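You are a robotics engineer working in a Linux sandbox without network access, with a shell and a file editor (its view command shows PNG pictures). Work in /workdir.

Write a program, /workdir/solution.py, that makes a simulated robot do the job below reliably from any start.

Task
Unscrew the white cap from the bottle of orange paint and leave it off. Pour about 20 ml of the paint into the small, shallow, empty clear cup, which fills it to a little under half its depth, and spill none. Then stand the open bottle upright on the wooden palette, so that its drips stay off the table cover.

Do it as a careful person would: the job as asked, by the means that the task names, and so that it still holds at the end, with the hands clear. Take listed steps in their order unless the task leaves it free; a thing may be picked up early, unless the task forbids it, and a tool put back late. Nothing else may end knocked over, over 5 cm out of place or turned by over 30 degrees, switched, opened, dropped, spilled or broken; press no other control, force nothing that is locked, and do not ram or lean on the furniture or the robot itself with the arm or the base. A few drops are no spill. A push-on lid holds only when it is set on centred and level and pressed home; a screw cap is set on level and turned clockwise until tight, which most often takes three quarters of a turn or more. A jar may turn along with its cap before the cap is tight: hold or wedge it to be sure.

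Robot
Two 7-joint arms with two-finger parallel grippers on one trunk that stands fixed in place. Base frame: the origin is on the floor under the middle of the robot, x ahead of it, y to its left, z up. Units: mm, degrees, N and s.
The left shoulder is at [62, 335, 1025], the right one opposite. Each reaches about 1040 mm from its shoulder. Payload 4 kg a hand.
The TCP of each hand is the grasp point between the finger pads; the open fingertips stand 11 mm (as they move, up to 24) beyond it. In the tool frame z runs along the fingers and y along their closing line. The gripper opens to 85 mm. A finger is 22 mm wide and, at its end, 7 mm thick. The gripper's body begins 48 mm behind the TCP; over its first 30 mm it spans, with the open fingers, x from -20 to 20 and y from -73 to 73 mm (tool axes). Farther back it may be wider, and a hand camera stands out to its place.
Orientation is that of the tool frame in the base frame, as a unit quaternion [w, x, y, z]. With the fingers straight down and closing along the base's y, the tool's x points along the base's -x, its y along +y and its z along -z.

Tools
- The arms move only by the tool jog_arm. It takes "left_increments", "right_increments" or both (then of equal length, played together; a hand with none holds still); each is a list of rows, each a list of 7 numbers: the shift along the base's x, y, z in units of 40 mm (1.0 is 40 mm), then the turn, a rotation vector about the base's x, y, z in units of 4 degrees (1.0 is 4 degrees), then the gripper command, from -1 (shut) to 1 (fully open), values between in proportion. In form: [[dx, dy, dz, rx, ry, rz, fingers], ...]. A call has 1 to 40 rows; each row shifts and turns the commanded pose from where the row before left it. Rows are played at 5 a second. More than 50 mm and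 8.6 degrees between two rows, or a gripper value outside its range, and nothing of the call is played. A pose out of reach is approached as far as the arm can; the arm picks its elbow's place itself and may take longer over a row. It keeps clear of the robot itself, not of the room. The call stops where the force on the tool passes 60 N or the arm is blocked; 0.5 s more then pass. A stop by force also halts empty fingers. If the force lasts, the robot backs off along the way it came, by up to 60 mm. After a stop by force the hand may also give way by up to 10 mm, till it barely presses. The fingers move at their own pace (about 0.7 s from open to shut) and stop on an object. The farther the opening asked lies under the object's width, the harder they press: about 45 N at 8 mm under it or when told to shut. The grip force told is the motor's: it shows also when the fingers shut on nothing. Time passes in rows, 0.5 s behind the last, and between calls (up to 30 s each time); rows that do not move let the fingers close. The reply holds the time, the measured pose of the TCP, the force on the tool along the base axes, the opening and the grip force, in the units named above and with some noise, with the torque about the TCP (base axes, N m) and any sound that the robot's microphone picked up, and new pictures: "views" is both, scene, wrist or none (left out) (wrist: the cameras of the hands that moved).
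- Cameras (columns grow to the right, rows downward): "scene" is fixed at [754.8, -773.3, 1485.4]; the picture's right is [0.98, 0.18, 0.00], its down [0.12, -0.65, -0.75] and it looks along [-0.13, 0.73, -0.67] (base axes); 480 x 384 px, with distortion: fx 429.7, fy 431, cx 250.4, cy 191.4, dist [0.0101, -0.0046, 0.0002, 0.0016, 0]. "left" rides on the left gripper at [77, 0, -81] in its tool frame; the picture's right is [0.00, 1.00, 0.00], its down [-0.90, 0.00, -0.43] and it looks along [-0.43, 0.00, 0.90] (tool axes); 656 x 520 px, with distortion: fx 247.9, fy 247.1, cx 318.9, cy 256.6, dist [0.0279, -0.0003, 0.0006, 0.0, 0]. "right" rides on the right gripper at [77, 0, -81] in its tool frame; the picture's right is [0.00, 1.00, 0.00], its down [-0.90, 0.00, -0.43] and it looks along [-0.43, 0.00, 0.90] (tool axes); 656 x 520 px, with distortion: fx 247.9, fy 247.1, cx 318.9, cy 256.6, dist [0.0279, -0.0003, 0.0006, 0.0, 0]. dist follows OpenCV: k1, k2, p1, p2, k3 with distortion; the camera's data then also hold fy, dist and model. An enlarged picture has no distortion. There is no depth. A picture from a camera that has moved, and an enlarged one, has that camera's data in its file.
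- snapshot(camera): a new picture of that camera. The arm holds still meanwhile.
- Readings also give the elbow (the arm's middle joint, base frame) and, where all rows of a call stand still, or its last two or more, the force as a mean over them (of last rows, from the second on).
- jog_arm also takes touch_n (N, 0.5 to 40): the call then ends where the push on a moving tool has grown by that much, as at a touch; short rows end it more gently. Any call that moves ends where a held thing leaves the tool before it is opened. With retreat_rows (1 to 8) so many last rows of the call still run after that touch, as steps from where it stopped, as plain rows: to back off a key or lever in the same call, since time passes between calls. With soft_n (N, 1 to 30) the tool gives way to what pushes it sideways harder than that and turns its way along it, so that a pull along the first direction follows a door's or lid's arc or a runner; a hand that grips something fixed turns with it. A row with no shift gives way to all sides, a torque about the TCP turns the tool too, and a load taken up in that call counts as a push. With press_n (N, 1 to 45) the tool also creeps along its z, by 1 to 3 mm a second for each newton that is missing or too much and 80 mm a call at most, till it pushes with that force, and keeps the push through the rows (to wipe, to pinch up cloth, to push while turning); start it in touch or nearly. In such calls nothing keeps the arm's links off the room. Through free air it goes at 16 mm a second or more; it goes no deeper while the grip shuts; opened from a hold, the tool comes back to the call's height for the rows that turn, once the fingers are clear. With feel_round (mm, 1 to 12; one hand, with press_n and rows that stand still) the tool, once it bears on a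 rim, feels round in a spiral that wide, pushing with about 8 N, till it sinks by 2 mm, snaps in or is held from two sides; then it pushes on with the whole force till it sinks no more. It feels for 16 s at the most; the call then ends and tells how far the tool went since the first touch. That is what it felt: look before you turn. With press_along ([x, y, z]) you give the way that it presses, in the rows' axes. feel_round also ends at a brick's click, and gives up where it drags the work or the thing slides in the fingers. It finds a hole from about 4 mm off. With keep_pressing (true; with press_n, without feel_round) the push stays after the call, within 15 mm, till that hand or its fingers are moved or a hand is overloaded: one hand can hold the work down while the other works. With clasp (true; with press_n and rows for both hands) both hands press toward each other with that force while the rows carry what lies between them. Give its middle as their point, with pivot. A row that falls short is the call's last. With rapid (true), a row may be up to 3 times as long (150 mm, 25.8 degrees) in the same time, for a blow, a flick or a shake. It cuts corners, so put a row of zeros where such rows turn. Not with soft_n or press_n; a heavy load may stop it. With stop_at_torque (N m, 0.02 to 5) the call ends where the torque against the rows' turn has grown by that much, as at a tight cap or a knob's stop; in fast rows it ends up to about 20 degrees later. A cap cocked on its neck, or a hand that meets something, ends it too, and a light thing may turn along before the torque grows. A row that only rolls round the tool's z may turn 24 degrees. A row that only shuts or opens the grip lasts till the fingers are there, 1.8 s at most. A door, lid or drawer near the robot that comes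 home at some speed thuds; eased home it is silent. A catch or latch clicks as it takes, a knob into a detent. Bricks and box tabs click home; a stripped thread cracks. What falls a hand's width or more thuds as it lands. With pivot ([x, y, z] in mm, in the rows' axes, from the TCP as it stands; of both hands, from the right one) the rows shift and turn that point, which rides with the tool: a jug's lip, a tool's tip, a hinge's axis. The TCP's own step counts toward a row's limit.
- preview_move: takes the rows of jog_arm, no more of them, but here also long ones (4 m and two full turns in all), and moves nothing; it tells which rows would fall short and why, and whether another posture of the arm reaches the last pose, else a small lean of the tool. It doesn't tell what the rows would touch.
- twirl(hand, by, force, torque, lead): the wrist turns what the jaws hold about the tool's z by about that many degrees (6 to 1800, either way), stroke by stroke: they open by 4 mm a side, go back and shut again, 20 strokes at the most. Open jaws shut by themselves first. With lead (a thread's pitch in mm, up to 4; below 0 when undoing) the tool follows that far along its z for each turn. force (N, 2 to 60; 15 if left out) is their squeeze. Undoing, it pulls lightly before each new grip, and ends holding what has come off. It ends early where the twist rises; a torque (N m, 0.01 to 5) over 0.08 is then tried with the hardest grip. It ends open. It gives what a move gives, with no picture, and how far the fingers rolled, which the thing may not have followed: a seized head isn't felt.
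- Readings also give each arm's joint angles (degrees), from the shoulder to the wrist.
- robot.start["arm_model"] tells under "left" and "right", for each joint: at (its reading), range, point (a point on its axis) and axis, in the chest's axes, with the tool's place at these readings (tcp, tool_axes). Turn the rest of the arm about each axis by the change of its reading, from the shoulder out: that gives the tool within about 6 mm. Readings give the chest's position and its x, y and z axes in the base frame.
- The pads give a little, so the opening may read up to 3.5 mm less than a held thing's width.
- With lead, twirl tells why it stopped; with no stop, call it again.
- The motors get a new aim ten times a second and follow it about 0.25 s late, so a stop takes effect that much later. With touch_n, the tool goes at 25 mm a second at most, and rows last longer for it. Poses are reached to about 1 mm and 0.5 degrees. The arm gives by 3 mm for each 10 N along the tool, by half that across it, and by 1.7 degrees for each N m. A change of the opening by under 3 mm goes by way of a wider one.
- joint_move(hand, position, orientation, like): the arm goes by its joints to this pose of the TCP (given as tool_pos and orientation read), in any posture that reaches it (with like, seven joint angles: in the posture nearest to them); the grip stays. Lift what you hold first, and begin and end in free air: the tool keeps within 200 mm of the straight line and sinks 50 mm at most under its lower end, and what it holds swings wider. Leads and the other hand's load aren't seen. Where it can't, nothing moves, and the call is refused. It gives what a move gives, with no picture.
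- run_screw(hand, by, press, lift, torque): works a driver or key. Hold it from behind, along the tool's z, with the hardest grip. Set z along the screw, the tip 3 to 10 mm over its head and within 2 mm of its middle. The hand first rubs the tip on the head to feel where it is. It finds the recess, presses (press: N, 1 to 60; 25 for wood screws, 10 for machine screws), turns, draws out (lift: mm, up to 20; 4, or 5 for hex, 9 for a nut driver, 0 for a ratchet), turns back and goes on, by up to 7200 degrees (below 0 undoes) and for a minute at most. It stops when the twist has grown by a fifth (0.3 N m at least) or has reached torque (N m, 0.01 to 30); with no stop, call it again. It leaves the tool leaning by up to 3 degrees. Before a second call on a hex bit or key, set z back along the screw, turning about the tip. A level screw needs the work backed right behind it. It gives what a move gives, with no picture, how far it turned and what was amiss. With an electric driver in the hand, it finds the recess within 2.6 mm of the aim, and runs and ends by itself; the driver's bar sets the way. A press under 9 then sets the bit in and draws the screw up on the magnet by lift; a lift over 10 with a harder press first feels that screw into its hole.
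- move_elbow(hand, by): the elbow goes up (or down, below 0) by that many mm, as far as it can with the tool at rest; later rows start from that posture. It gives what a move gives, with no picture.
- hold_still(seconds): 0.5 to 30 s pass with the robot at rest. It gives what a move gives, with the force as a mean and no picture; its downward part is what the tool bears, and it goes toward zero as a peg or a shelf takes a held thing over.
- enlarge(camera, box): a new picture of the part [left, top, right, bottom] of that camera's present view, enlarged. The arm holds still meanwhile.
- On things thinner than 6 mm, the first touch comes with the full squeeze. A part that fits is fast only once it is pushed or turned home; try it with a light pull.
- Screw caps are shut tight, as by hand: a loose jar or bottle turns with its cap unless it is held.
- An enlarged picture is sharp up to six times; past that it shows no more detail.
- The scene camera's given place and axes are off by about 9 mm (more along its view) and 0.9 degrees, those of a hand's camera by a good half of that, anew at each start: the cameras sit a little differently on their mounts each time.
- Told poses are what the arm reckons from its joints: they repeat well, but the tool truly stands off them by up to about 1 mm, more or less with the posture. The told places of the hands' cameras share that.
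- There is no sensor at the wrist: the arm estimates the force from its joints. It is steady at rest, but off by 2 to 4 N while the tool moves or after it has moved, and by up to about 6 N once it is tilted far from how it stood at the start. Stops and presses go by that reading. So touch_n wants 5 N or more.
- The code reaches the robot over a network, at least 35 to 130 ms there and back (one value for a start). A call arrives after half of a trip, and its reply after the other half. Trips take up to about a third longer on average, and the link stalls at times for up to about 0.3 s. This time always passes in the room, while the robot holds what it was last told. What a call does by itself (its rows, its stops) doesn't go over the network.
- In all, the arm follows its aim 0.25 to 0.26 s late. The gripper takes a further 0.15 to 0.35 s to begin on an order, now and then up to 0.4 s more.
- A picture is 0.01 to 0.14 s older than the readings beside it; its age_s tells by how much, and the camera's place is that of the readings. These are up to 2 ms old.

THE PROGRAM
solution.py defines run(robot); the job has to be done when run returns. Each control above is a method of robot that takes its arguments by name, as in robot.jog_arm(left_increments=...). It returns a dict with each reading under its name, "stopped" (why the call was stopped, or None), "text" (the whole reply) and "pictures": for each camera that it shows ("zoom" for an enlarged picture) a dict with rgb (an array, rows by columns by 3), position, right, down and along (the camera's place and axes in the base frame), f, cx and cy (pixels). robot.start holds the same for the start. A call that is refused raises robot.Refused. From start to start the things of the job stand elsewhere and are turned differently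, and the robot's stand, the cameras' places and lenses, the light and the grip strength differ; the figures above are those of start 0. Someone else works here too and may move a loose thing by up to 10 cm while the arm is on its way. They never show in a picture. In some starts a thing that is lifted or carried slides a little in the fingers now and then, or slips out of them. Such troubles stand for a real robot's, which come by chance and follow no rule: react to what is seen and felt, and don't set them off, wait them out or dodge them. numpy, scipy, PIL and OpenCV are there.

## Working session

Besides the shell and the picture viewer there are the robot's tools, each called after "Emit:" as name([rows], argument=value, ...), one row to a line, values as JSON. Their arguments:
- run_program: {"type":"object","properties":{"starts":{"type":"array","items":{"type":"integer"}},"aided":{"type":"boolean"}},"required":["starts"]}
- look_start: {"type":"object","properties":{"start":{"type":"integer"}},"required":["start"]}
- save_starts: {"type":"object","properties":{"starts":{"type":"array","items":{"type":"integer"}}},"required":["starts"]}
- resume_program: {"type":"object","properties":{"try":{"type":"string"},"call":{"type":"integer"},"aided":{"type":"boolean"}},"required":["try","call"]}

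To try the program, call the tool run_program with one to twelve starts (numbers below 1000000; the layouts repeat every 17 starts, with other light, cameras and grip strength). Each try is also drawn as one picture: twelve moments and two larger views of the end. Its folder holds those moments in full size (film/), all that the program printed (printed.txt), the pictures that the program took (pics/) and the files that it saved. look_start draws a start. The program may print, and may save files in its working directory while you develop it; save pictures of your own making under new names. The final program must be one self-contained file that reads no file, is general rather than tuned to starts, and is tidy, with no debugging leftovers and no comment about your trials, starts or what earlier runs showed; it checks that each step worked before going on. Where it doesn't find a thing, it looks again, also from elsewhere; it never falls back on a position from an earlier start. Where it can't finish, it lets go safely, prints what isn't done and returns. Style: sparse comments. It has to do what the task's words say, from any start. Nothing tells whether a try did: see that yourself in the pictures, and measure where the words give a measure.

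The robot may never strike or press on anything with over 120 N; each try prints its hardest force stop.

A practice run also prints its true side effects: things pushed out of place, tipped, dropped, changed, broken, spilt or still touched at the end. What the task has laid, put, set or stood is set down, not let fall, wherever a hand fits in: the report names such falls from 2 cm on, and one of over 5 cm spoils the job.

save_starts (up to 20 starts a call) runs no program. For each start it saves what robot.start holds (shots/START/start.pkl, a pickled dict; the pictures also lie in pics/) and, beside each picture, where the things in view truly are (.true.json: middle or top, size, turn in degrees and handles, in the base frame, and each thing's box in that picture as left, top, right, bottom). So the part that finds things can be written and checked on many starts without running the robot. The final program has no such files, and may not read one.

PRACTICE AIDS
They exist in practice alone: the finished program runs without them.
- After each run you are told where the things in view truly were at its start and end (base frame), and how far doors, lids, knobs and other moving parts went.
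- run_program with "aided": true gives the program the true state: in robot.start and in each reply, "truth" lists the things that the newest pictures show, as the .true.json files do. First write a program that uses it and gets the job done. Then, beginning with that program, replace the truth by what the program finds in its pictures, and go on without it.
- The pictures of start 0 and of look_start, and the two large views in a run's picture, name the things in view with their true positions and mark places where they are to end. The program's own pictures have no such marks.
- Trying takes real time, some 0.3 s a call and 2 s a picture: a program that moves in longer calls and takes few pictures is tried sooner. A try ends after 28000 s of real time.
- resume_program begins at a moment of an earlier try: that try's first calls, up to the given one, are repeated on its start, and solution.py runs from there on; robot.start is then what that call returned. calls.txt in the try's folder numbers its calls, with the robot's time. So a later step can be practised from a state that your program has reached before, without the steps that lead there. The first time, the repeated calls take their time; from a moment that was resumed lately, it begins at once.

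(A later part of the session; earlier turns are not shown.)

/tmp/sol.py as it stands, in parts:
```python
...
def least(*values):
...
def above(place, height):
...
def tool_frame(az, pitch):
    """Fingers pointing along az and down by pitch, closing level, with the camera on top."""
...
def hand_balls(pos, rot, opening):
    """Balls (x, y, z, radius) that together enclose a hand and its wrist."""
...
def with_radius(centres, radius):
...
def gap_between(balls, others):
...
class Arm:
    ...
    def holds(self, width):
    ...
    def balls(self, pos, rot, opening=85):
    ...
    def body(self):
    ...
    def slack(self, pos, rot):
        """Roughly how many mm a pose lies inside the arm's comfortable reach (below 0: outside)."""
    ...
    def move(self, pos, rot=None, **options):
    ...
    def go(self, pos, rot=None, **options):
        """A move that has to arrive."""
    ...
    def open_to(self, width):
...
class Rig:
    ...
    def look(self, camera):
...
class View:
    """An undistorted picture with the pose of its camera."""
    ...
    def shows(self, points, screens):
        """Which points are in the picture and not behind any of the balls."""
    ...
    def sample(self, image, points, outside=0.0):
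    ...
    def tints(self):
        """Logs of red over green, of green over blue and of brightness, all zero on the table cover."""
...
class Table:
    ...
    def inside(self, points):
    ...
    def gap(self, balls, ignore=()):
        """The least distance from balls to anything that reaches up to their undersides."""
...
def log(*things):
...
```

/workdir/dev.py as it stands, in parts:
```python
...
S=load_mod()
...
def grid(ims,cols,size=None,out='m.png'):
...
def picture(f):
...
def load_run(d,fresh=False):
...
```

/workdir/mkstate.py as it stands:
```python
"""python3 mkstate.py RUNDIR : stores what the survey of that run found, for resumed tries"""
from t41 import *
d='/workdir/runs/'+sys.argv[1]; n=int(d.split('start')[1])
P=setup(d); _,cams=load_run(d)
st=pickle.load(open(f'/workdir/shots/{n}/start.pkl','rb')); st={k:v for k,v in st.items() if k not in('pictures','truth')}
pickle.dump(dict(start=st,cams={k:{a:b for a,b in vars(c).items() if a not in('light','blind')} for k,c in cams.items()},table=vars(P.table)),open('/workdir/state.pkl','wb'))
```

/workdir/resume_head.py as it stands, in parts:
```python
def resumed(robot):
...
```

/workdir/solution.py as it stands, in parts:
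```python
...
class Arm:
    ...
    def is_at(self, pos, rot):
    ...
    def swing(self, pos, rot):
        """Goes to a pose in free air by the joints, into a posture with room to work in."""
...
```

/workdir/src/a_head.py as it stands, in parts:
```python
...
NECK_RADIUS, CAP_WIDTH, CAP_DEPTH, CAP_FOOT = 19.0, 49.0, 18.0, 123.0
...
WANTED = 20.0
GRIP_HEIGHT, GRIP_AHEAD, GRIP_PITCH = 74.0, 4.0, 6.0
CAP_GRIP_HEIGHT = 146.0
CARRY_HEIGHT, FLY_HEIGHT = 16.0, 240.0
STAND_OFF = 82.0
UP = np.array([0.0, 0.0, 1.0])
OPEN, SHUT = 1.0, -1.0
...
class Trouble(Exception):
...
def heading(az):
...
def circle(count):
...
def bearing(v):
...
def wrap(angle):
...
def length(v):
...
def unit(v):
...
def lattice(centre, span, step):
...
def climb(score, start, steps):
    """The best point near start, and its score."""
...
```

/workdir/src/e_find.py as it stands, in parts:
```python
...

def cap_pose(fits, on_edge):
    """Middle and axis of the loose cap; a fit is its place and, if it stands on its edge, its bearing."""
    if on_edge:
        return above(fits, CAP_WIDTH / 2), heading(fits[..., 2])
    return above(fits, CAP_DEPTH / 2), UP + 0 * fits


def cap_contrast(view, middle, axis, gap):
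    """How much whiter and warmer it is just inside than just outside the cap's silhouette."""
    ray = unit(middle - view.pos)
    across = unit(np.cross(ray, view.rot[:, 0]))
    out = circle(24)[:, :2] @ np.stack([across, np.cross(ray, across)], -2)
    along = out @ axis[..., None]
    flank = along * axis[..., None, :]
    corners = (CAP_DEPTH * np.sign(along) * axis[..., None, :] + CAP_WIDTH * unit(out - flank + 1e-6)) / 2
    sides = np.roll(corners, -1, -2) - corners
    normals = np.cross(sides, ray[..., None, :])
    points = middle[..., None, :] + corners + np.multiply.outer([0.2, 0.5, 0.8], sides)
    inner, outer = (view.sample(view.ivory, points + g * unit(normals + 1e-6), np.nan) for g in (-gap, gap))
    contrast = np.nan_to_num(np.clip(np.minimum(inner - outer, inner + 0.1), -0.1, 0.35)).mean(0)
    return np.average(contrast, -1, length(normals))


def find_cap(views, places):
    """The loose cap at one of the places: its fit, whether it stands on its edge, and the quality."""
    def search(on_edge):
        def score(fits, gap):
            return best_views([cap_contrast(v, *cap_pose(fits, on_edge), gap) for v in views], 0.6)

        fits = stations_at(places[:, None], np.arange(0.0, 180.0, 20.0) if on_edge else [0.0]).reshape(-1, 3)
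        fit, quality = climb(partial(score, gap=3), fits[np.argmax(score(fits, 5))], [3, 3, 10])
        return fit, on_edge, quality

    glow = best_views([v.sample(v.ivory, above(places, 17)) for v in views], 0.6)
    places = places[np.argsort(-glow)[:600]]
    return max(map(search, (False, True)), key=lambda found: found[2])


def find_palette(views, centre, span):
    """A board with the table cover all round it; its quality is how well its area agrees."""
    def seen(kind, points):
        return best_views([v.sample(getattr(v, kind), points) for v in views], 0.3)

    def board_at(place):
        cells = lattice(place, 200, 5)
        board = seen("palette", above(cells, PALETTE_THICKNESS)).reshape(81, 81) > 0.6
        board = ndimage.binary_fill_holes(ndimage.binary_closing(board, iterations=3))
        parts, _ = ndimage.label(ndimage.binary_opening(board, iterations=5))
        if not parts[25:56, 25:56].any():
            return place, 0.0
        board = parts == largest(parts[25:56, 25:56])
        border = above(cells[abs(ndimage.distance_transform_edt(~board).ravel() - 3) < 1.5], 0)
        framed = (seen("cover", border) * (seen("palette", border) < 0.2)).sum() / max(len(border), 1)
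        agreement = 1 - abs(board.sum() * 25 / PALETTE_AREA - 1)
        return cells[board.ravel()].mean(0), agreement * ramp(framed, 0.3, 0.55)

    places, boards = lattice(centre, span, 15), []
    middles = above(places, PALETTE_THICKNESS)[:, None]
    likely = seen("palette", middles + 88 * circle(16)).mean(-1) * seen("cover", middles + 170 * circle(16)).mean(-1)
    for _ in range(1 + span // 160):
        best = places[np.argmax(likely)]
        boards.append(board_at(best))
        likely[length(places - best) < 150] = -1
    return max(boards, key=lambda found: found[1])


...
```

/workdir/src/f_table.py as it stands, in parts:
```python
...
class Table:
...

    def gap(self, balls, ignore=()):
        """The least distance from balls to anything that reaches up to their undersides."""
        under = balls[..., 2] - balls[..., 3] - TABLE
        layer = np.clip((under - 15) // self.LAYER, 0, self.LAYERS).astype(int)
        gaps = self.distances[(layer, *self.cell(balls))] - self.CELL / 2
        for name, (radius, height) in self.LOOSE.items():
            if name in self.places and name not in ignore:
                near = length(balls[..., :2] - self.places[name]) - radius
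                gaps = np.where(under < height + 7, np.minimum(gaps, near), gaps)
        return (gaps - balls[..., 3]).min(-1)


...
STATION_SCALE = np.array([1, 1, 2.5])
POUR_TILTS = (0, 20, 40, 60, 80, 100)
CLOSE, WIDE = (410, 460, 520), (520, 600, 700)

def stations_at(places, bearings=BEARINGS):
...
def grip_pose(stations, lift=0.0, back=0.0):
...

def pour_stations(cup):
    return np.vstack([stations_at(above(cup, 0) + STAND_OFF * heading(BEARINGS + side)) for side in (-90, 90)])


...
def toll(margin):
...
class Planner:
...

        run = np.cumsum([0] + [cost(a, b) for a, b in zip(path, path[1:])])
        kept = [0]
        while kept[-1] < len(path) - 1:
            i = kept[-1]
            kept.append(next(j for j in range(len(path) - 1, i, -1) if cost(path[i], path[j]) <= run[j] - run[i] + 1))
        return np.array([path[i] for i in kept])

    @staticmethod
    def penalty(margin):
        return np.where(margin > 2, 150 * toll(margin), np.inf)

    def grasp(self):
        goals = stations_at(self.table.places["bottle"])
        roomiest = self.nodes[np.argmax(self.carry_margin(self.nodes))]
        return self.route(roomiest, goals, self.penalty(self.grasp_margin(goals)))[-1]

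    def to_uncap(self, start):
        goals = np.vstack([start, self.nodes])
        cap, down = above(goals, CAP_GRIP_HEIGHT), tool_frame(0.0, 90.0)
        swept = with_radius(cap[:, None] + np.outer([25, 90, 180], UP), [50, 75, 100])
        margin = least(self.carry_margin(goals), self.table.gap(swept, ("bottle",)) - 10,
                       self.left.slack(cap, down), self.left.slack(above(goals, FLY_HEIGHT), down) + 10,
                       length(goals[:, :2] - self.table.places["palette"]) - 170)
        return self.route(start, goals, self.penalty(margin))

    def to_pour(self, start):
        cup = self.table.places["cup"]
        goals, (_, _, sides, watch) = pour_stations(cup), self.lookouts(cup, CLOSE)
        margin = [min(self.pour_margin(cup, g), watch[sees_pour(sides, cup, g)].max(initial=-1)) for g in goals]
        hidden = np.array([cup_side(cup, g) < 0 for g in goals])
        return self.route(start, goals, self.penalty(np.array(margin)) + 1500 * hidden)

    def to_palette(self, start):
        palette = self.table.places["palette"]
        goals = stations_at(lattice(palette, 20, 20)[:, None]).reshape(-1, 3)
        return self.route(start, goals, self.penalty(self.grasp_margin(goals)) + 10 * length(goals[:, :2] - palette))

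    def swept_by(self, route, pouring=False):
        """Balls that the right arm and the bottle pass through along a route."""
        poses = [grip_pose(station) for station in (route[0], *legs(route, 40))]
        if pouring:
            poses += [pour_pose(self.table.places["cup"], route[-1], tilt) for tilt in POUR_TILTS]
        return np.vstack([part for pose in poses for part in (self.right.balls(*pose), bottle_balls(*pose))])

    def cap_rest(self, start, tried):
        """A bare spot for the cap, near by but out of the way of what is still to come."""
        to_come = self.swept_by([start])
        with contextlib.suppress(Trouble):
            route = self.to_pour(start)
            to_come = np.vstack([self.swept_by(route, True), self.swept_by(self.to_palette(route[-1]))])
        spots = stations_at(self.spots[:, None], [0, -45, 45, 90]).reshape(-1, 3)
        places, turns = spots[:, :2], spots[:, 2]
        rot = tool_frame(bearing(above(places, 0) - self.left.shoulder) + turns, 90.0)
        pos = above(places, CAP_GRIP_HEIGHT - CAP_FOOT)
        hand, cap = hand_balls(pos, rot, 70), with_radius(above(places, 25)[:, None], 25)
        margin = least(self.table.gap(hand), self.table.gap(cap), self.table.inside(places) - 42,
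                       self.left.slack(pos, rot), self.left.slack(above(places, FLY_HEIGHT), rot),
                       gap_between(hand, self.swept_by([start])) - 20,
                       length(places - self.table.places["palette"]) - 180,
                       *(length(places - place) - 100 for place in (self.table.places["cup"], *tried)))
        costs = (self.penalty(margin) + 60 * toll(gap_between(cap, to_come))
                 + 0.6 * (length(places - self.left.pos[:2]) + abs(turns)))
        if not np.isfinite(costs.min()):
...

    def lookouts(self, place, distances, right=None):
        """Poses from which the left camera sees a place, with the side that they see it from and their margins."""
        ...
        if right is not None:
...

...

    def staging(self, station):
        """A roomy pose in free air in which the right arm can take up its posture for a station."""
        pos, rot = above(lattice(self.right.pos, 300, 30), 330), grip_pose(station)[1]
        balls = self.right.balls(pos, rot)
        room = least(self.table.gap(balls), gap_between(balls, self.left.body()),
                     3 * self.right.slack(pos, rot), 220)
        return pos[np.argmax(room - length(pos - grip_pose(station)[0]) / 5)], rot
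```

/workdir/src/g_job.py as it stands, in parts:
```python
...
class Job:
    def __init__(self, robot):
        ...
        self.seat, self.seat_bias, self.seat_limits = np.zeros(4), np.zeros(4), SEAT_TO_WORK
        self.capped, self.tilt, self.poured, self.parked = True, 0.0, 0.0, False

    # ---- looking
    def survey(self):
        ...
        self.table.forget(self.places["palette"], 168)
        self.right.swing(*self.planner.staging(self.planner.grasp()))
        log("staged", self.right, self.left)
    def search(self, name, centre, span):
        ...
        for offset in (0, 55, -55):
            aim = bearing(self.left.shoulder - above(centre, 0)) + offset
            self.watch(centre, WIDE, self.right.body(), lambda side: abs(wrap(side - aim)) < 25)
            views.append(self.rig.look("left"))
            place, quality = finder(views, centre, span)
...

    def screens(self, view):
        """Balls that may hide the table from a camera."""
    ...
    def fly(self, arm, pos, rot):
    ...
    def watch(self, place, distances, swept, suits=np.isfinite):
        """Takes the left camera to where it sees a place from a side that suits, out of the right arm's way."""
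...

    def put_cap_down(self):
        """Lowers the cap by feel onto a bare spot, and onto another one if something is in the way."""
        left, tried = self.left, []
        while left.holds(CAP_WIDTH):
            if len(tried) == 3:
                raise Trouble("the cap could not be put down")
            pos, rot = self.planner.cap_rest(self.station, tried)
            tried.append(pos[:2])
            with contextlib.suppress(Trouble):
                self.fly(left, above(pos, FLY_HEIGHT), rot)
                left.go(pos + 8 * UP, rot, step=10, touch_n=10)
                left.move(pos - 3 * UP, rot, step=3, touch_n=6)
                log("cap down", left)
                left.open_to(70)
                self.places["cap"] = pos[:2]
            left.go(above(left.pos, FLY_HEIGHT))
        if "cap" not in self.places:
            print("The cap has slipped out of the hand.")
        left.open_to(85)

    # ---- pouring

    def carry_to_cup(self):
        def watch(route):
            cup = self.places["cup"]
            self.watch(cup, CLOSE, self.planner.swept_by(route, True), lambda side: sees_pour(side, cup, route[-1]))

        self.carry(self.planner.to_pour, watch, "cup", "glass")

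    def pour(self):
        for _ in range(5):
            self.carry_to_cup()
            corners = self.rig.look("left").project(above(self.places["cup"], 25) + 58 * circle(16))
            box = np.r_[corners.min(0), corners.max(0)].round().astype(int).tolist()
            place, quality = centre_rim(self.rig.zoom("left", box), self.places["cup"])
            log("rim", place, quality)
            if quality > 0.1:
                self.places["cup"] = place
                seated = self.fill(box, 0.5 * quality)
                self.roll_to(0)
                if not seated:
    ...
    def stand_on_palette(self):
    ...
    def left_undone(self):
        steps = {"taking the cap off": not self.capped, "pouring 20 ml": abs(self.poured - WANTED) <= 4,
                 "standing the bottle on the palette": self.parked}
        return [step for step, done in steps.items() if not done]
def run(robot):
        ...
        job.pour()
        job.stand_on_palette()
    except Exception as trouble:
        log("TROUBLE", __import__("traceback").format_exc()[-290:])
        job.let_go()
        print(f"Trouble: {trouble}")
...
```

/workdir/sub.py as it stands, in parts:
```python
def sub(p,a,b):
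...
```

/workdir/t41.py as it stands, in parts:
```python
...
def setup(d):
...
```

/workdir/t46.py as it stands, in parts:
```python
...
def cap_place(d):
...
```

Emit:
resume_program(try="028_start2001", call=149)

```text
start 2001: the program ran to its end; ended at 222 s after 17 calls; force stops 0; side effects: bottle orange/cap tipped; bottle orange is still touched; picture: runs/029_start2001/film.png
truly, at the start (base frame, mm): paint bottle middle [682.0, -449.0, 829.0], turned -6.0 degrees; portion cup middle [533.0, -378.0, 775.0], turned 48.0 degrees; paint palette middle [440.0, -700.0, 762.0], turned 90.0 degrees; round brush middle [635.0, -74.0, 828.0], turned -90.0 degrees; small rinse cup middle [635.0, -106.0, 790.0], turned 90.0 degrees; white wine glass middle [644.0, -243.0, 835.0], turned 90.0 degrees; bottle cap middle [682.0, -449.0, 892.0], turned -6.0 degrees; cup lid middle [840.0, -107.0, 791.0], turned -126.0 degrees; cup lid middle [726.0, -289.0, 789.0], turned 13.0 degrees; cup of lime paint middle [840.0, -107.0, 775.0], turned -126.0 degrees; cup lid middle [614.0, -757.0, 791.0], turned -25.0 degrees; cup of black paint middle [726.0, -289.0, 774.0], turned 13.0 degrees; cup of mauve paint middle [614.0, -757.0, 775.0], turned -25.0 degrees
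truly, at the end (base frame, mm): paint bottle middle [584.0, -444.0, 844.0], turned -33.0 degrees; portion cup middle [533.0, -378.0, 775.0], turned 48.0 degrees; paint palette middle [440.0, -700.0, 762.0], turned 90.0 degrees; cup lid middle [716.0, -356.0, 784.0], turned -23.0 degrees; small cup of black paint middle [716.0, -356.0, 771.0], turned -23.0 degrees; bottle cap middle [525.0, -295.0, 769.0], turned 155.0 degrees; cup lid middle [760.0, -500.0, 761.0], turned 91.0 degrees; white wine glass middle [644.0, -243.0, 835.0], turned 90.0 degrees; cup lid middle [726.0, -289.0, 789.0], turned 13.0 degrees; cup of black paint middle [726.0, -289.0, 774.0], turned 13.0 degrees; cup lid middle [751.0, -579.0, 761.0], turned 132.0 degrees; table easel middle [863.0, -488.0, 960.0], turned -89.0 degrees; cup lid middle [757.0, -653.0, 761.0], turned -164.0 degrees; cup lid middle [614.0, -757.0, 791.0], turned -25.0 degrees; cup of mauve paint middle [614.0, -757.0, 775.0], turned -25.0 degrees; gray-stained paper towel middle [876.0, -568.0, 765.0], its own corners [[934.0, -586.0, 765.0], [895.0, -512.0, 760.0], [820.0, -553.0, 760.0], [860.0, -622.0, 762.0]], 100% lying open
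[ 277.24524944 -307.80540744   95.4842422 ] True 0.23216138007494638
95.48424220483554 38.489248683052566 168.48924868305255
49.883080582515305 (array([ 256.59805186, -291.47428705,   91.25255874]), True, np.float64(0.15935309132151))
275.48424220483554 38.489248683052566 168.48924868305255
49.88017666671605 (array([ 257.46015451, -290.93099033,   92.67209044]), True, np.float64(0.22119251311310625))
(array([ 230.05118493, -337.03195054,    5.9544263 ]), True, np.float64(0.18157323184505114))
```

```bash
cd /workdir && ls runs/029_start2001/pics/*.png; python3 - <<'E'
import glob,cv2
from dev import grid
grid([cv2.imread(f) for f in sorted(glob.glob('runs/029_start2001/pics/*.png'))][:8],4,(480,380))
E
cat runs/029_start2001/log.txt | cut -c1-200
```

```text
runs/029_start2001/pics/175_left.png
runs/029_start2001/pics/180_left.png
runs/029_start2001/pics/181_zoom.png
runs/029_start2001/pics/182_left.png
runs/029_start2001/pics/183_zoom.png
runs/029_start2001/pics/190_left.png
runs/029_start2001/pics/191_zoom.png
3 watch 48.33 40.00
6 fly [l t=203 p=[ 456. -106. 1035.] j=[ 15.  48. -30.  56. -22.  85.  98.] F=[ 1. -0.  2.] op=85.2 ez=1307]
8 watch 48.33 40.00
12 fly [l t=212 p=[ 277. -307. 1000.] j=[ 73.  61.  20.  15. -18. 105. -74.] F=[-1.  1.  1.] op=85.2 ez=1229]
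```

View /workdir/m.png

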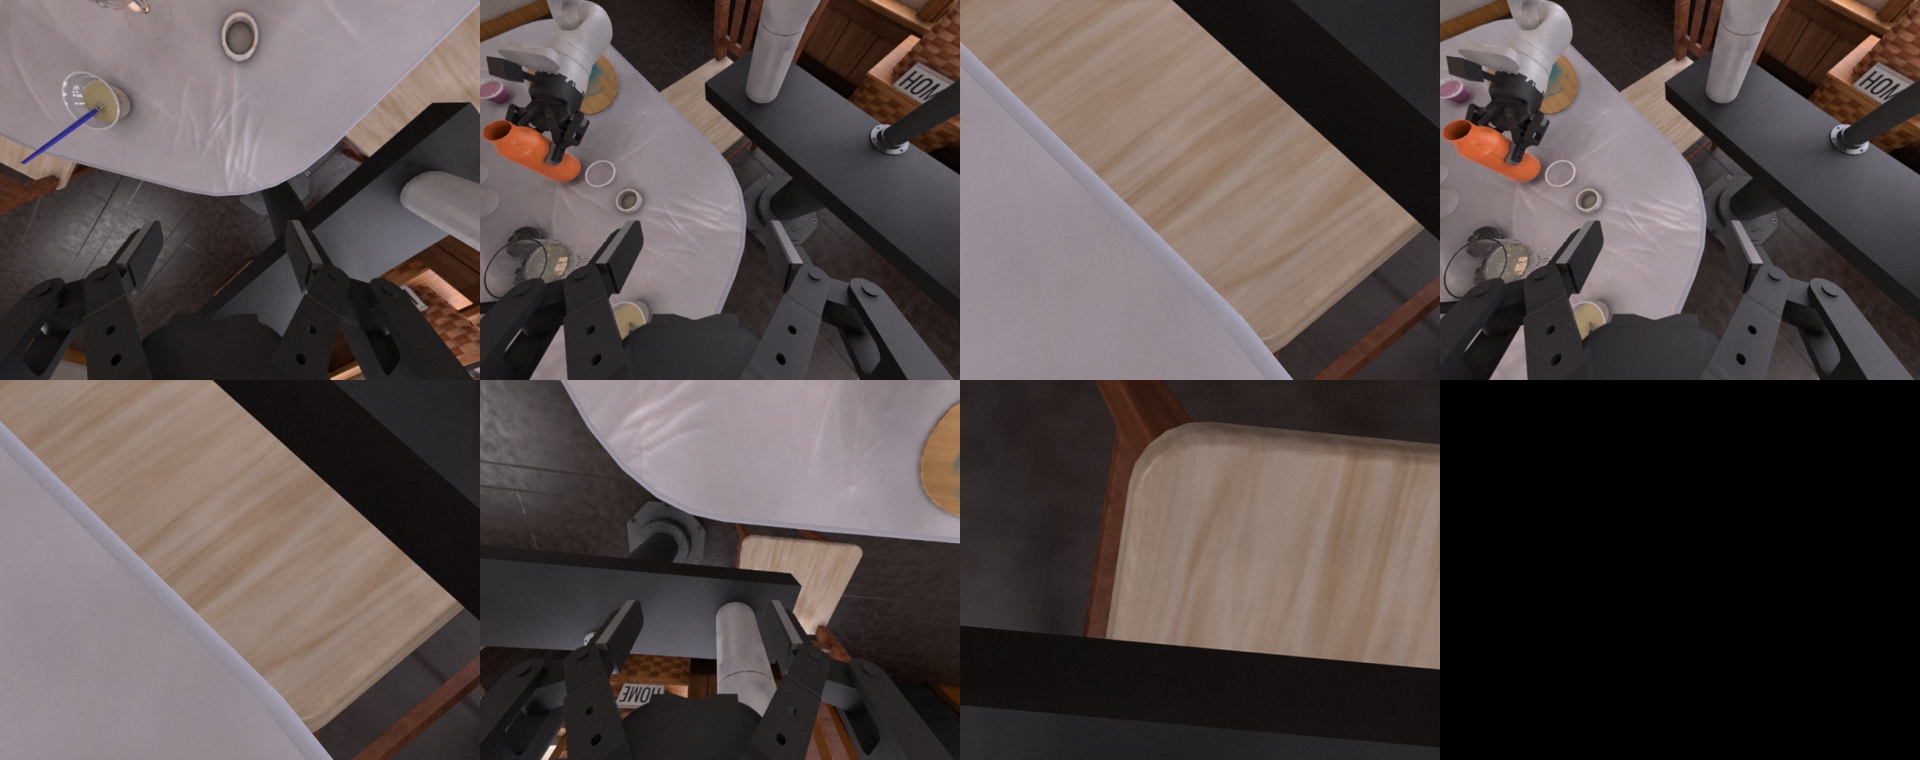

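```bash
cd /workdir && cat > t48.py <<'E'
from t41 import *
from t46 import cap_place
def best(P,middle,azs):
    out=-99
    for arm in (P.left,P.right):
        for pitches,half in (((33,123),180),((123,33),0)):
            rots=S.tool_frame(np.array(azs,float)[:,None]+half,np.linspace(*pitches,5))[:,None]
            pos=S.above(middle,np.array([20,110]))[:,None]-15*rots[...,2]
            m=S.least(P.table.gap(arm.balls(pos,rots,70)),arm.slack(pos,rots)).min((1,2))
            out=max(out,m.max())
    return out
def one(d):
    P=setup(d); t=P.table; t.places['bottle']=t.places['palette']; c=cap_place(d); rng=np.random.default_rng(0)
    r=[]
    while len(r)<60:
        p=c+rng.normal(0,100,2)
        if t.inside(p)<25 or t.gap(S.with_radius(S.above(p,10)[None],20))<0: continue
        v=max(S.least(t.gap(a.balls(S.above(p,23),rot,70)),a.slack(S.above(p,23),rot)).max() for a in (P.left,P.right) for rot in [S.tool_frame(np.arange(0,360,15.),90.)])
        r.append((best(P,p,np.arange(0,360,15))>3,best(P,p,[rng.uniform(0,360)])>3,v>3))
    return os.path.basename(d),int(d.split('start')[1])%17,np.mean(r,0).round(2).tolist()
if __name__=='__main__':
    ds=[d for d in sorted(glob.glob('/workdir/runs/027_*')) if '4006' not in d][::2]+['/workdir/runs/028_start3002']
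    with Pool(2) as p:
        for s in p.imap(one,ds): print(*s,flush=True)
E
time python3 t48.py
```

```text
027_start3009 0 [0.63, 0.42, 0.83]
027_start4008 13 [0.63, 0.38, 0.85]
027_start4026 14 [0.63, 0.35, 0.88]
027_start4040 11 [0.48, 0.27, 0.93]
027_start4046 0 [0.65, 0.43, 0.9]
027_start4057 11 [0.58, 0.27, 0.92]
028_start3002 10 [0.45, 0.28, 0.9]
real	1m12.472s
user	1m46.641s
sys	0m6.537s
```

```bash
cd /workdir && python3 - <<'E'
from sub import sub
import re
s=open('src/e_find.py').read()
a=s.index('def cap_pose('); b=s.index('def find_palette(')
s=s[:a]+'''def cap_pose(fits, on_edge):
    """Middle and axis of the loose cap; a fit is its place and, if it stands on its edge, its bearing."""
    if on_edge:
        return above(fits, CAP_WIDTH / 2), heading(fits[..., 2])
    return above(fits, CAP_DEPTH / 2), np.broadcast_to(UP, fits.shape)


def cap_contrast(view, middle, axis, gap):
    """How much whiter and warmer it is just inside than just outside the cap's silhouette."""
    ray = unit(middle - view.pos)
    across = unit(np.cross(ray, view.rot[:, 0]))
    out = circle(24)[:, :2] @ np.stack([across, np.cross(ray, across)], -2)
    along, axis = out @ axis[..., None], axis[..., None, :]
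    corners = (CAP_DEPTH * np.sign(along) * axis + CAP_WIDTH * unit(out - along * axis + 1e-6)) / 2
    sides = np.roll(corners, -1, -2) - corners
    normals = np.cross(sides, ray[..., None, :])
    points = middle[..., None, :] + corners + np.multiply.outer([0.2, 0.5, 0.8], sides)
    inner, outer = (view.sample(view.ivory, points + g * unit(normals + 1e-6), np.nan) for g in (-gap, gap))
    contrast = np.nan_to_num(np.clip(np.minimum(inner - outer, inner + 0.1), -0.1, 0.35)).mean(0)
    return np.average(contrast, -1, length(normals))


def find_cap(view, places):
    """The loose cap at one of the places, the way its top faces, and the quality; its open side is a dim hollow."""
    def search(on_edge):
        def score(fits, gap):
            return cap_contrast(view, *cap_pose(fits, on_edge), gap)

        fits = stations_at(places[:, None], np.arange(0.0, 180.0, 20.0) if on_edge else [0.0]).reshape(-1, 3)
        fit, quality = climb(partial(score, gap=2.5), fits[np.argmax(score(fits, 4))], [3, 3, 10])
        return *cap_pose(fit, on_edge), quality

    glow = np.sort(view.sample(view.ivory, above(places, CAP_DEPTH)[:, None] + 20 * circle(12)))[:, 6:].mean(-1)
    places = places[np.argsort(-glow)[:1200]]
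    middle, axis, quality = max(map(search, (False, True)), key=lambda found: found[2])
    near = axis * np.sign(axis @ (view.pos - middle))
    face = circle(16) @ tool_frame(bearing(near), -90 * near[2]).T
    hollow, rim = (view.sample(view.tints[2], middle + CAP_DEPTH / 2 * near + r * face).mean() for r in (12, 22))
    log("cap face", hollow, rim)
    return middle[:2], -near if hollow < rim - 0.12 else near, quality


'''+s[b:]
open('src/e_find.py','w').write(s)

s=open('src/f_table.py').read()
a=s.index('    def cap_rest('); b=s.index('    def lookouts(')
s=s[:a]+'''    def cap_spots(self, start, tried=()):
        """Spots for the cap, each with a bearing of the left hand, and their margins beside the bottle's station."""
        natural = bearing(above(self.spots, 0) - self.left.shoulder)
        spots = stations_at(np.repeat(self.spots[:, None], 4, 1), natural[:, None] + [0, -45, 45, 90]).reshape(-1, 3)
        pos, rot = above(spots, CAP_GRIP_HEIGHT - CAP_FOOT), tool_frame(spots[:, 2], 90.0)
        hand, cap = hand_balls(pos, rot, 70), with_radius(above(spots, 25)[:, None], 25)
        return spots, least(self.table.gap(hand, ("bottle",)), self.table.gap(cap, ("bottle",)), self.aside(spots),
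                            self.left.slack(pos, rot), self.left.slack(above(spots, FLY_HEIGHT), rot),
                            gap_between(hand, self.swept_by([start])) - 20,
                            *(length(spots[:, :2] - place) - 100 for place in tried))

    def aside(self, spots):
        """How far spots lie from the table's edge, the palette and the cup."""
        return least(self.table.inside(spots) - 42, length(spots[:, :2] - self.table.places["palette"]) - 180,
                     length(spots[:, :2] - self.table.places["cup"]) - 100)

    def cap_rest(self, start, tried):
        """A bare spot for the cap, near by but out of the way of what is still to come."""
        to_come = self.swept_by([start])
        with contextlib.suppress(Trouble):
            route = self.to_pour(start)
            to_come = np.vstack([self.swept_by(route, True), self.swept_by(self.to_palette(route[-1]))])
        spots, margin = self.cap_spots(start, tried)
        askew = abs(wrap(spots[:, 2] - bearing(above(spots, 0) - self.left.shoulder)))
        costs = (self.penalty(margin) + 60 * toll(gap_between(with_radius(above(spots, 25)[:, None], 25), to_come))
                 + 0.6 * (length(spots[:, :2] - self.left.pos[:2]) + askew))
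        if not np.isfinite(costs.min()):
            raise Trouble("there is no bare spot for the cap")
        return spots[np.argmin(costs)]

    def cap_margin(self, spots, pitches):
        rot = tool_frame(spots[:, 2:], np.array(pitches))
        pos = cap_grip(spots[:, None], UP, rot) + np.multiply.outer([[[0]], [[CAP_HOVER]]], UP)
        balls = self.left.balls(pos, rot, 70)
        return least(self.table.gap(balls, ("cap",)), self.left.slack(pos, rot),
                     gap_between(balls, self.right.body()) - 20).min((0, 2))

    def cap_move(self, top):
        """How the left hand grips a tipped cap and how and where it sets it down: a quarter turn nearer upright
        if there is room for that, else as it lies at a spot that has the room."""
        place, around = self.table.places["cap"], np.arange(0.0, 360.0, 20.0)
        grips = stations_at(place, around if top[2] else [bearing(-top)])
        margin = self.cap_margin(grips, QUARTER_TURN)
        if margin.max() > 5:
            return *tool_frame(grips[np.argmax(margin), 2], np.array(QUARTER_TURN)[[0, -1]]), place
        margin, spots = self.cap_margin(grips, [90.0]), stations_at(self.spots[::5, None], around).reshape(-1, 3)
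        spots = spots[self.aside(spots) > 2]
        costs = self.penalty(self.cap_margin(spots, QUARTER_TURN) - 5) + length(spots[:, :2] - place)
        if margin.max() < 2 or not np.isfinite(costs.min()):
            raise Trouble("there is no room to right the cap")
        spot = spots[np.argmin(costs)]
        return tool_frame(grips[np.argmax(margin), 2], 90.0), tool_frame(spot[2], 90.0), spot[:2]

'''+s[b:]
open('src/f_table.py','w').write(s)
sub('f_table.py','''    def to_uncap(self, start):
        goals''','''    def to_uncap(self, start):
        """To a station that the left hand reaches from above, if possible one that leaves room for the cap."""
        goals''')
sub('f_table.py','''        return self.route(start, goals, self.penalty(margin))

    def to_pour''','''        penalties, options = self.penalty(margin), []
        for _ in range(8):
            route = self.route(start, goals, penalties)
            options.append((self.cap_spots(route[-1])[1].max(), route))
            if options[-1][0] > 12:
                break
            penalties[length((goals - route[-1]) * STATION_SCALE) < 30] += 1e5
        return max(options, key=lambda option: option[0])[1]

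    def to_pour''')
sub('f_table.py','''CLOSE, WIDE =''','''QUARTER_TURN = (33.0, 55.0, 78.0, 100.0, 123.0)
CLOSE, WIDE =''')
sub('f_table.py','''def pour_stations(cup):''','''def cap_grip(place, top, rot):
    """Where the hand is whose fingertips take in the loose cap, clear of the table whichever way they lean."""
    return above(place, CAP_WIDTH / 2 - 8.5 * abs(top[2])) + 7 * top * [1, 1, 0] - 15 * rot[..., 2]


def pour_stations(cup):''')
sub('f_table.py','''    def gap(self, balls''','''    def bare(self):
        """The cells on which nothing is known to stand."""
        free = self.gap(with_radius(above(self.cells, 10)[:, None], 10), ("cap",)) > 0
        return self.cells[free & (self.inset.ravel() > 15)]

    def gap(self, balls''')
sub('a_head.py','CAP_GRIP_HEIGHT = 146.0','CAP_GRIP_HEIGHT, CAP_HOVER = 146.0, 90.0')

s=open('src/g_job.py').read()
a=s.index('    def put_cap_down('); b=s.index('    # ---- pouring')
s=s[:a]+'''    def put_cap_down(self):
        """Lowers the cap by feel onto a bare spot, and onto another one if something is in the way."""
        left, tried = self.left, []
        while left.holds(CAP_WIDTH):
            if len(tried) == 3:
                raise Trouble("the cap could not be put down")
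            spot = self.planner.cap_rest(self.station, tried)
            pos, rot = above(spot, CAP_GRIP_HEIGHT - CAP_FOOT), tool_frame(spot[2], 90.0)
            tried.append(spot[:2])
            with contextlib.suppress(Trouble):
                self.fly(left, above(pos, FLY_HEIGHT), rot)
                self.lower_cap(pos, rot)
                self.cap_rests = True
            left.go(above(left.pos, FLY_HEIGHT))
        left.open_to(85)
        self.places["cap"] = left.pos[:2]
        if not self.cap_rests:
            print("The cap has slipped out of the hand.")
            with contextlib.suppress(Trouble):
                self.cap_rests = self.locate_cap()[2] > 0

    def lower_cap(self, pos, rot):
        left = self.left
        left.go(pos + 8 * UP, rot, step=10, touch_n=10)
        left.move(pos - 3 * UP, rot, step=3, touch_n=6)
        log("cap down", left)
        if not left.holds(CAP_WIDTH):
            raise Trouble("the cap has left the hand")
        left.open_to(70)

    def locate_cap(self):
        """Finds the loose cap, from other sides if need be, and tells which way its top faces."""
        for offset in (None, 0, 55, -55):
            if offset is not None:
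                self.look_from(offset, self.places["cap"])
            view, places = self.rig.look("left"), self.table.bare()
            place, top, quality = find_cap(view, places[view.shows(above(places, 15), self.screens(view))])
            log("cap", place, top, quality)
            if quality > 0.2:
                self.places["cap"] = place
                return top
        raise Trouble("the cap is not to be found")

    def right_the_cap(self):
        """Turns a cap that has fallen over until it lies top up."""
        left = self.left
        for _ in range(6):
            top = self.locate_cap()
            self.cap_rests = top[2] > 0
            if self.cap_rests:
                return
            first, last, goal = self.planner.cap_move(top)
            log("cap move", first[:, 2], last[:, 2], goal)
            left.open_to(70)
            self.fly(left, cap_grip(self.places["cap"], top, first) + CAP_HOVER * UP, first)
            seen = self.locate_cap()
            grip = cap_grip(self.places["cap"], seen, first)
            if abs(seen @ top) < 0.95 or length(grip + CAP_HOVER * UP - left.pos) > 20:
                continue
            with contextlib.suppress(Trouble):
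                left.go(grip + 30 * UP, first, step=10)
                left.go(grip, first, step=5, touch_n=8)
                left.open_to(0)
                log("cap gripped", left)
                left.go(grip + CAP_HOVER * UP, step=10)
                if left.holds(CAP_WIDTH):
                    rest = cap_grip(goal, (last @ first.T @ top).round(3), last)
                    self.fly(left, rest + CAP_HOVER * UP, last)
                    self.lower_cap(rest, last)
                    self.places["cap"] = goal
            left.open_to(70)
            left.go(above(left.pos, 30 + CAP_HOVER), step=10)

'''+s[b:]
open('src/g_job.py','w').write(s)
sub('g_job.py','''            aim = bearing(self.left.shoulder - above(centre, 0)) + offset
            self.watch(centre, WIDE, self.right.body(), lambda side: abs(wrap(side - aim)) < 25)
''','''            self.look_from(offset, centre)
''')
sub('g_job.py','''    def screens(self, view):''','''    def look_from(self, offset, place):
        aim = bearing(self.left.shoulder - above(place, 0)) + offset
        self.watch(place, WIDE, self.right.body(), lambda side: abs(wrap(side - aim)) < 25)

    def screens(self, view):''')
sub('g_job.py','''        self.capped, self.tilt, self.poured, self.parked = True, 0.0, 0.0, False
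''','''        self.capped, self.cap_rests, self.parked = True, False, False
        self.tilt = self.poured = 0.0
''')
sub('g_job.py','''        steps = {"taking the cap off": not self.capped, "pouring 20 ml": abs(self.poured - WANTED) <= 4,
                 "standing the bottle on the palette": self.parked}''','''        steps = {"taking the cap off": not self.capped, "laying the cap down": self.cap_rests,
                 "pouring 20 ml": abs(self.poured - WANTED) <= 4, "standing the bottle on the palette": self.parked}''')
sub('g_job.py','''        job.stand_on_palette()
    except''','''        job.stand_on_palette()
        if not job.cap_rests:
            job.right_the_cap()
    except''')
E
cat > t49.py <<'E'
from t41 import *
P=setup('/workdir/runs/028_start2001'); _,cams=load_run('/workdir/runs/028_start2001')
for f in ['029_start2001/pics/175_left.png','029_start2001/pics/180_left.png','028_start2001/pics/175_left.png','028_start2001/pics/271_left.png','028_start2001/pics/324_left.png']:
    v=S.View(picture('runs/'+f),cams['left']); t=time.time(); print(f,S.find_cap(v,P.table.bare()),time.time()-t)
E
V=1 python3 t49.py 2>&1 | grep -v "fingers\|calib"
```

```text
cap face -0.5072988 0.05083782
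029_start2001/pics/175_left.png (array([ 526.3, -295.8]), array([-0., -0., -1.]), np.float64(0.3448148640414565)) 0.2650420665740967
cap face -0.57251096 -0.064690806
029_start2001/pics/180_left.png (array([ 525.9, -297.2]), array([-0., -0., -1.]), np.float64(0.23340464019610777)) 0.22733116149902344
cap face 0.18927665 0.16372977
028_start2001/pics/175_left.png (array([ 458.8, -143.8]), array([-0.9, -0.5, -0. ]), np.float64(0.31701866708070764)) 0.23303794860839844
cap face 0.2857558 0.20253044
028_start2001/pics/271_left.png (array([ 459.2, -143.9]), array([-0.8, -0.5, -0. ]), np.float64(0.3150734193118372)) 0.23871421813964844
cap face -0.28584343 -0.3390777
028_start2001/pics/324_left.png (array([ 705.2, -246.6]), array([-1. , -0.3, -0. ]), np.float64(0.1265334163710027)) 0.2194504737854004
```

```bash
cd /workdir && python3 - <<'E'
from sub import sub
sub('g_job.py','''            print("The cap has slipped out of the hand.")
            with contextlib.suppress(Trouble):
                self.cap_rests = self.locate_cap()[2] > 0
''','''            print("The cap has slipped out of the hand.")
        with contextlib.suppress(Trouble):
            self.cap_rests = self.locate_cap()[2] > 0
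''')
E
cat > exp.py <<'E'


def run(robot):
    job = resumed(robot)
    job.put_cap_down()
    job.pour()
    job.stand_on_palette()
    if not job.cap_rests:
        job.right_the_cap()
    print(job.left_undone(), job.poured)
E
python3 mkstate.py 028_start2001; sh build.sh; cat resume_head.py exp.py >> solution.py
```

```text
1601 solution.py
```

Emit:
resume_program(try="028_start2001", call=149)

```text
start 2001: the program crashed; ended at 281 s after 130 calls; force stops 0; side effects: bottle orange/cap tipped; picture: runs/030_start2001/film.png
truly, at the start (base frame, mm): paint bottle middle [682.0, -449.0, 829.0], turned -6.0 degrees; portion cup middle [533.0, -378.0, 775.0], turned 48.0 degrees; paint palette middle [440.0, -700.0, 762.0], turned 90.0 degrees; round brush middle [635.0, -74.0, 828.0], turned -90.0 degrees; small rinse cup middle [635.0, -106.0, 790.0], turned 90.0 degrees; white wine glass middle [644.0, -243.0, 835.0], turned 90.0 degrees; bottle cap middle [682.0, -449.0, 892.0], turned -6.0 degrees; cup lid middle [840.0, -107.0, 791.0], turned -126.0 degrees; cup lid middle [726.0, -289.0, 789.0], turned 13.0 degrees; cup of lime paint middle [840.0, -107.0, 775.0], turned -126.0 degrees; cup lid middle [614.0, -757.0, 791.0], turned -25.0 degrees; cup of black paint middle [726.0, -289.0, 774.0], turned 13.0 degrees; cup of mauve paint middle [614.0, -757.0, 775.0], turned -25.0 degrees
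truly, at the end (base frame, mm): paint bottle middle [442.0, -701.0, 833.0], turned -39.0 degrees; portion cup middle [533.0, -378.0, 775.0], turned 47.0 degrees; paint palette middle [440.0, -700.0, 762.0], turned 90.0 degrees; white wine glass middle [644.0, -243.0, 835.0], turned 90.0 degrees; bottle cap middle [525.0, -295.0, 769.0], turned 155.0 degrees; cup lid middle [614.0, -757.0, 791.0], turned -25.0 degrees; cup of mauve paint middle [614.0, -757.0, 775.0], turned -25.0 degrees; round brush middle [635.0, -74.0, 828.0], turned -90.0 degrees; small rinse cup middle [635.0, -106.0, 790.0], turned 90.0 degrees; cup lid middle [726.0, -289.0, 789.0], turned 13.0 degrees; cup lid middle [716.0, -356.0, 784.0], turned -23.0 degrees; cup of black paint middle [726.0, -289.0, 774.0], turned 13.0 degrees; small cup of black paint middle [716.0, -356.0, 771.0], turned -23.0 degrees; cup lid middle [792.0, -821.0, 851.0], turned 16.0 degrees
The cap has slipped out of the hand.
Traceback (most recent call last):
  File "solution.py", line 1631, in run
    job.right_the_cap()
    ~~~~~~~~~~~~~~~~~^^
  File "solution.py", line 1406, in right_the_cap
    first, last, goal = self.planner.cap_move(top)
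                        ~~~~~~~~~~~~~~~~~~~~~^^^^^
  File "solution.py", line 1012, in cap_move
    raise Trouble("there is no room to right the cap")
<run_path>.Trouble: there is no room to right the cap
```

```bash
cd /workdir && grep -v "relook\|seat\|pour " runs/030_start2001/log.txt | cut -c1-230
```

```text
3 cap face -0.51 0.05
3 cap [526.3, -295.8] [-0.0, -0.0, -1.0] 0.35
3 route [[586.4, -441.5, 40.0], [586.0, -441.0, 40.0]]
3 watch 54.58 40.00
4 fly [l t=199 p=[ 426. -131. 1035.] j=[  1.  28. -59. 105.  36.  19. -11.] F=[-2. -2. -2.] op=85.2 ez=1399]
13 rim [533.5, -378.2] 0.30
89 poured 18.92
89 route [[586.0, -441.0, 40.0], [438.6, -703.0, 30.0]]
89 watch 50.83 40.00
91 fly [l t=258 p=[ 439. -272. 1052.] j=[ 24.  38. -30.  85. -52.  28.  88.] F=[-0. -1.  2.] op=85.2 ez=1359]
119 on palette 100.93 0.00
121 STOP jog_arm stopped in row 4 (right hand): the force on the tool changed by as much as was asked; the commanded pose now lies on the row's line, as far along as the tool got
121 set down [r t=275 p=[ 436. -705.  845.] j=[-75.  72.   6.  82. 106. -97. -24.] F=[ 0.  2. -4.] op=60.0 ez=1156]
126 standing [443.1, -702.0] 0.54
129 on palette 132.53 0.00
130 cap face -0.52 0.06
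130 cap [527.1, -295.1] [-0.0, -0.0, -1.0] 0.35
```

```bash
cd /workdir && cat > t49.py <<'E'
from t41 import *
P=setup('/workdir/runs/028_start2001'); t=P.table; t.places['bottle']=t.places['palette']
p=np.array([527.,-295]); rot=S.tool_frame(np.arange(0,360,20.),90.)
for a in (P.left,P.right):
    for h in (0,90):
        pos=S.cap_grip(p,S.UP,rot)+h*S.UP
        print(a.side,h,'slack',a.slack(pos,rot).max().round(),'gap',t.gap(a.balls(pos,rot,70)).round())
E
python3 t49.py
```

```text
left 0 slack -59.0 gap [-1. -6.  1. 24. 37. 26. 24. 17.  5. -1.  1. 12. 25. 37. 26. 24. 17.  5.]
left 90 slack -73.0 gap [64. 82. 71. 53. 37. 26. 24. 32. 46. 64. 82. 71. 53. 37. 26. 24. 32. 46.]
right 0 slack 202.0 gap [-1. -6.  1. 24. 37. 26. 24. 17.  5. -1.  1. 12. 25. 37. 26. 24. 17.  5.]
right 90 slack 224.0 gap [64. 82. 71. 53. 37. 26. 24. 32. 46. 64. 82. 71. 53. 37. 26. 24. 32. 46.]
```

```bash
cd /workdir && python3 - <<'E'
from sub import sub
s=open('src/f_table.py').read()
a=s.index('    def cap_margin('); b=s.index('    def lookouts(')
s=s[:a]+'''    def cap_margin(self, arm, spots, pitches):
        rot = tool_frame(spots[:, 2:], np.array(pitches))
        pos = cap_grip(spots[:, None], UP, rot) + np.multiply.outer([[[0]], [[CAP_HOVER]]], UP)
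        balls = arm.balls(pos, rot, 70)
        return least(self.table.gap(balls, ("cap",)), arm.slack(pos, rot),
                     gap_between(balls, self.right.body()) - 20 if arm is self.left else np.inf).min((0, 2))

    def cap_move(self, top):
        """Which arm takes a tipped cap, turned how at the start and at the end, and where it sets the cap down:
        a quarter turn nearer upright if there is room for that, else as it lies at a spot that has the room."""
        place, around, arms = self.table.places["cap"], np.arange(0.0, 360.0, 20.0), (self.left, self.right)
        grips = stations_at(place, around if top[2] else [bearing(-top)])
        for pitches in (QUARTER_TURN, [90.0]):
            margin = np.array([self.cap_margin(arm, grips, pitches) for arm in arms])
            if margin.max() > 5:
                break
        which, best = np.unravel_index(np.argmax(margin), margin.shape)
        goal, costs = grips[best], 0
        if pitches is not QUARTER_TURN:
            spots = stations_at(self.spots[::5, None], around).reshape(-1, 3)
            room = least(self.cap_margin(arms[which], spots, QUARTER_TURN) - 5, self.aside(spots))
            costs = self.penalty(room) + length(spots[:, :2] - place)
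            goal = spots[np.argmin(costs)]
        if margin.max() < 2 or np.isinf(costs).all():
            raise Trouble("there is no room to right the cap")
        return arms[which], tool_frame(grips[best, 2], pitches[0]), tool_frame(goal[2], pitches[-1]), goal[:2]

'''+s[b:]
open('src/f_table.py','w').write(s)
sub('f_table.py','''    def staging(self, station):
        """A roomy pose in free air in which the right arm can take up its posture for a station."""
        pos, rot = above(lattice(self.right.pos, 300, 30), 330), grip_pose(station)[1]
''','''    def staging(self, goal, rot):
        """A roomy pose in free air in which the right arm can take up its posture for a goal."""
        pos = above(lattice(self.right.pos, 300, 30), STAGING_HEIGHT)
''')
sub('f_table.py','length(pos - grip_pose(station)[0]) / 5','length(pos - goal) / 5')
sub('a_head.py','CARRY_HEIGHT, FLY_HEIGHT = 16.0, 240.0','CARRY_HEIGHT, FLY_HEIGHT, STAGING_HEIGHT = 16.0, 240.0, 330.0')
sub('g_job.py','self.planner.staging(self.planner.grasp())','self.planner.staging(*grip_pose(self.planner.grasp()))')
s=open('src/g_job.py').read()
a=s.index('    def lower_cap('); b=s.index('    # ---- pouring')
s=s[:a]+'''    @staticmethod
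    def lower_cap(arm, pos, rot):
        arm.go(pos + 8 * UP, rot, step=10, touch_n=10)
        arm.move(pos - 3 * UP, rot, step=3, touch_n=6)
        log("cap down", arm)
        if not arm.holds(CAP_WIDTH):
            raise Trouble("the cap has left the hand")
        arm.open_to(70)

    def locate_cap(self, camera="left"):
        """Finds the loose cap, from other sides if need be, and tells which way its top faces."""
        for offset in (None, 0, 55, -55):
            if offset is not None:
                self.look_from(offset, self.places["cap"])
            view, places = self.rig.look(camera if offset is None else "left"), self.table.bare()
            place, top, quality = find_cap(view, places[view.shows(above(places, 15), self.screens(view))])
            log("cap", place, top, quality)
            if quality > 0.2:
                self.places["cap"], self.cap_rests = place, top[2] > 0
                return top
        raise Trouble("the cap is not to be found")

    def right_the_cap(self):
        """Turns a cap that has fallen over until it lies top up."""
        arm, right = self.left, self.right
        for _ in range(7):
            top = self.locate_cap(arm.side)
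            if self.cap_rests:
                return
            arm, first, last, goal = self.planner.cap_move(top)
            grip, rest = cap_grip(self.places["cap"], top, first), cap_grip(goal, last @ first.T @ top, last)
            log("cap move", arm.side, first[:, 2], last[:, 2], goal)
            if arm is right:
                self.watch(goal, WIDE, np.vstack([right.body(), right.balls(grip, first), right.balls(rest, last)]))
                if right.rot[2, 2] > -0.5:
                    right.move(above(right.pos, STAGING_HEIGHT))
                    right.swing(*self.planner.staging(grip, first))
            arm.open_to(70)
            self.fly(arm, grip + CAP_HOVER * UP, first)
            seen = self.locate_cap(arm.side)
            aim = cap_grip(self.places["cap"], seen, first)
            if seen @ top > 0.95 and arm.is_at(grip + CAP_HOVER * UP, first) and length(aim - grip) < 15:
                self.shift_cap(arm, aim, rest, last)

    def shift_cap(self, arm, grip, rest, rot):
        with contextlib.suppress(Trouble):
            arm.go(grip + 30 * UP, step=10)
            arm.go(grip, step=5, touch_n=8)
            arm.open_to(0)
            log("cap gripped", arm)
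            arm.go(grip + CAP_HOVER * UP, step=10)
            if arm.holds(CAP_WIDTH):
                self.fly(arm, rest + CAP_HOVER * UP, rot)
                self.lower_cap(arm, rest, rot)
        arm.open_to(70)
        arm.go(above(arm.pos, 30 + CAP_HOVER), step=10)
        self.places["cap"] = arm.pos[:2]

'''+s[b:]
open('src/g_job.py','w').write(s)
sub('g_job.py','self.lower_cap(pos, rot)','self.lower_cap(left, pos, rot)')
sub('g_job.py','            self.cap_rests = self.locate_cap()[2] > 0\n','            self.locate_cap()\n')
E
cat > exp.py <<'E'


def run(robot):
    job = resumed(robot)
    job.station = None; job.places["bottle"] = job.places["palette"]; job.places["cap"] = np.array([526., -295.])
    job.right.grip = job.left.grip = OPEN
    job.right_the_cap()
    print(job.cap_rests)
E
sh build.sh; cat resume_head.py exp.py >> solution.py; tail -n 3 runs/030_start2001/calls.txt
```

```text
1611 solution.py
277 280.9 s snapshot
278 281.0 s snapshot
279 281.1 s snapshot
```

Emit:
resume_program(try="030_start2001", call=278)

```text
start 2001: the program ran to its end; ended at 391 s after 55 calls; force stops 0; side effects: none; picture: runs/031_start2001/film.png
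truly, at the start (base frame, mm): paint bottle middle [682.0, -449.0, 829.0], turned -6.0 degrees; portion cup middle [533.0, -378.0, 775.0], turned 48.0 degrees; paint palette middle [440.0, -700.0, 762.0], turned 90.0 degrees; round brush middle [635.0, -74.0, 828.0], turned -90.0 degrees; small rinse cup middle [635.0, -106.0, 790.0], turned 90.0 degrees; white wine glass middle [644.0, -243.0, 835.0], turned 90.0 degrees; bottle cap middle [682.0, -449.0, 892.0], turned -6.0 degrees; cup lid middle [840.0, -107.0, 791.0], turned -126.0 degrees; cup lid middle [726.0, -289.0, 789.0], turned 13.0 degrees; cup of lime paint middle [840.0, -107.0, 775.0], turned -126.0 degrees; cup lid middle [614.0, -757.0, 791.0], turned -25.0 degrees; cup of black paint middle [726.0, -289.0, 774.0], turned 13.0 degrees; cup of mauve paint middle [614.0, -757.0, 775.0], turned -25.0 degrees
truly, at the end (base frame, mm): 
True
```

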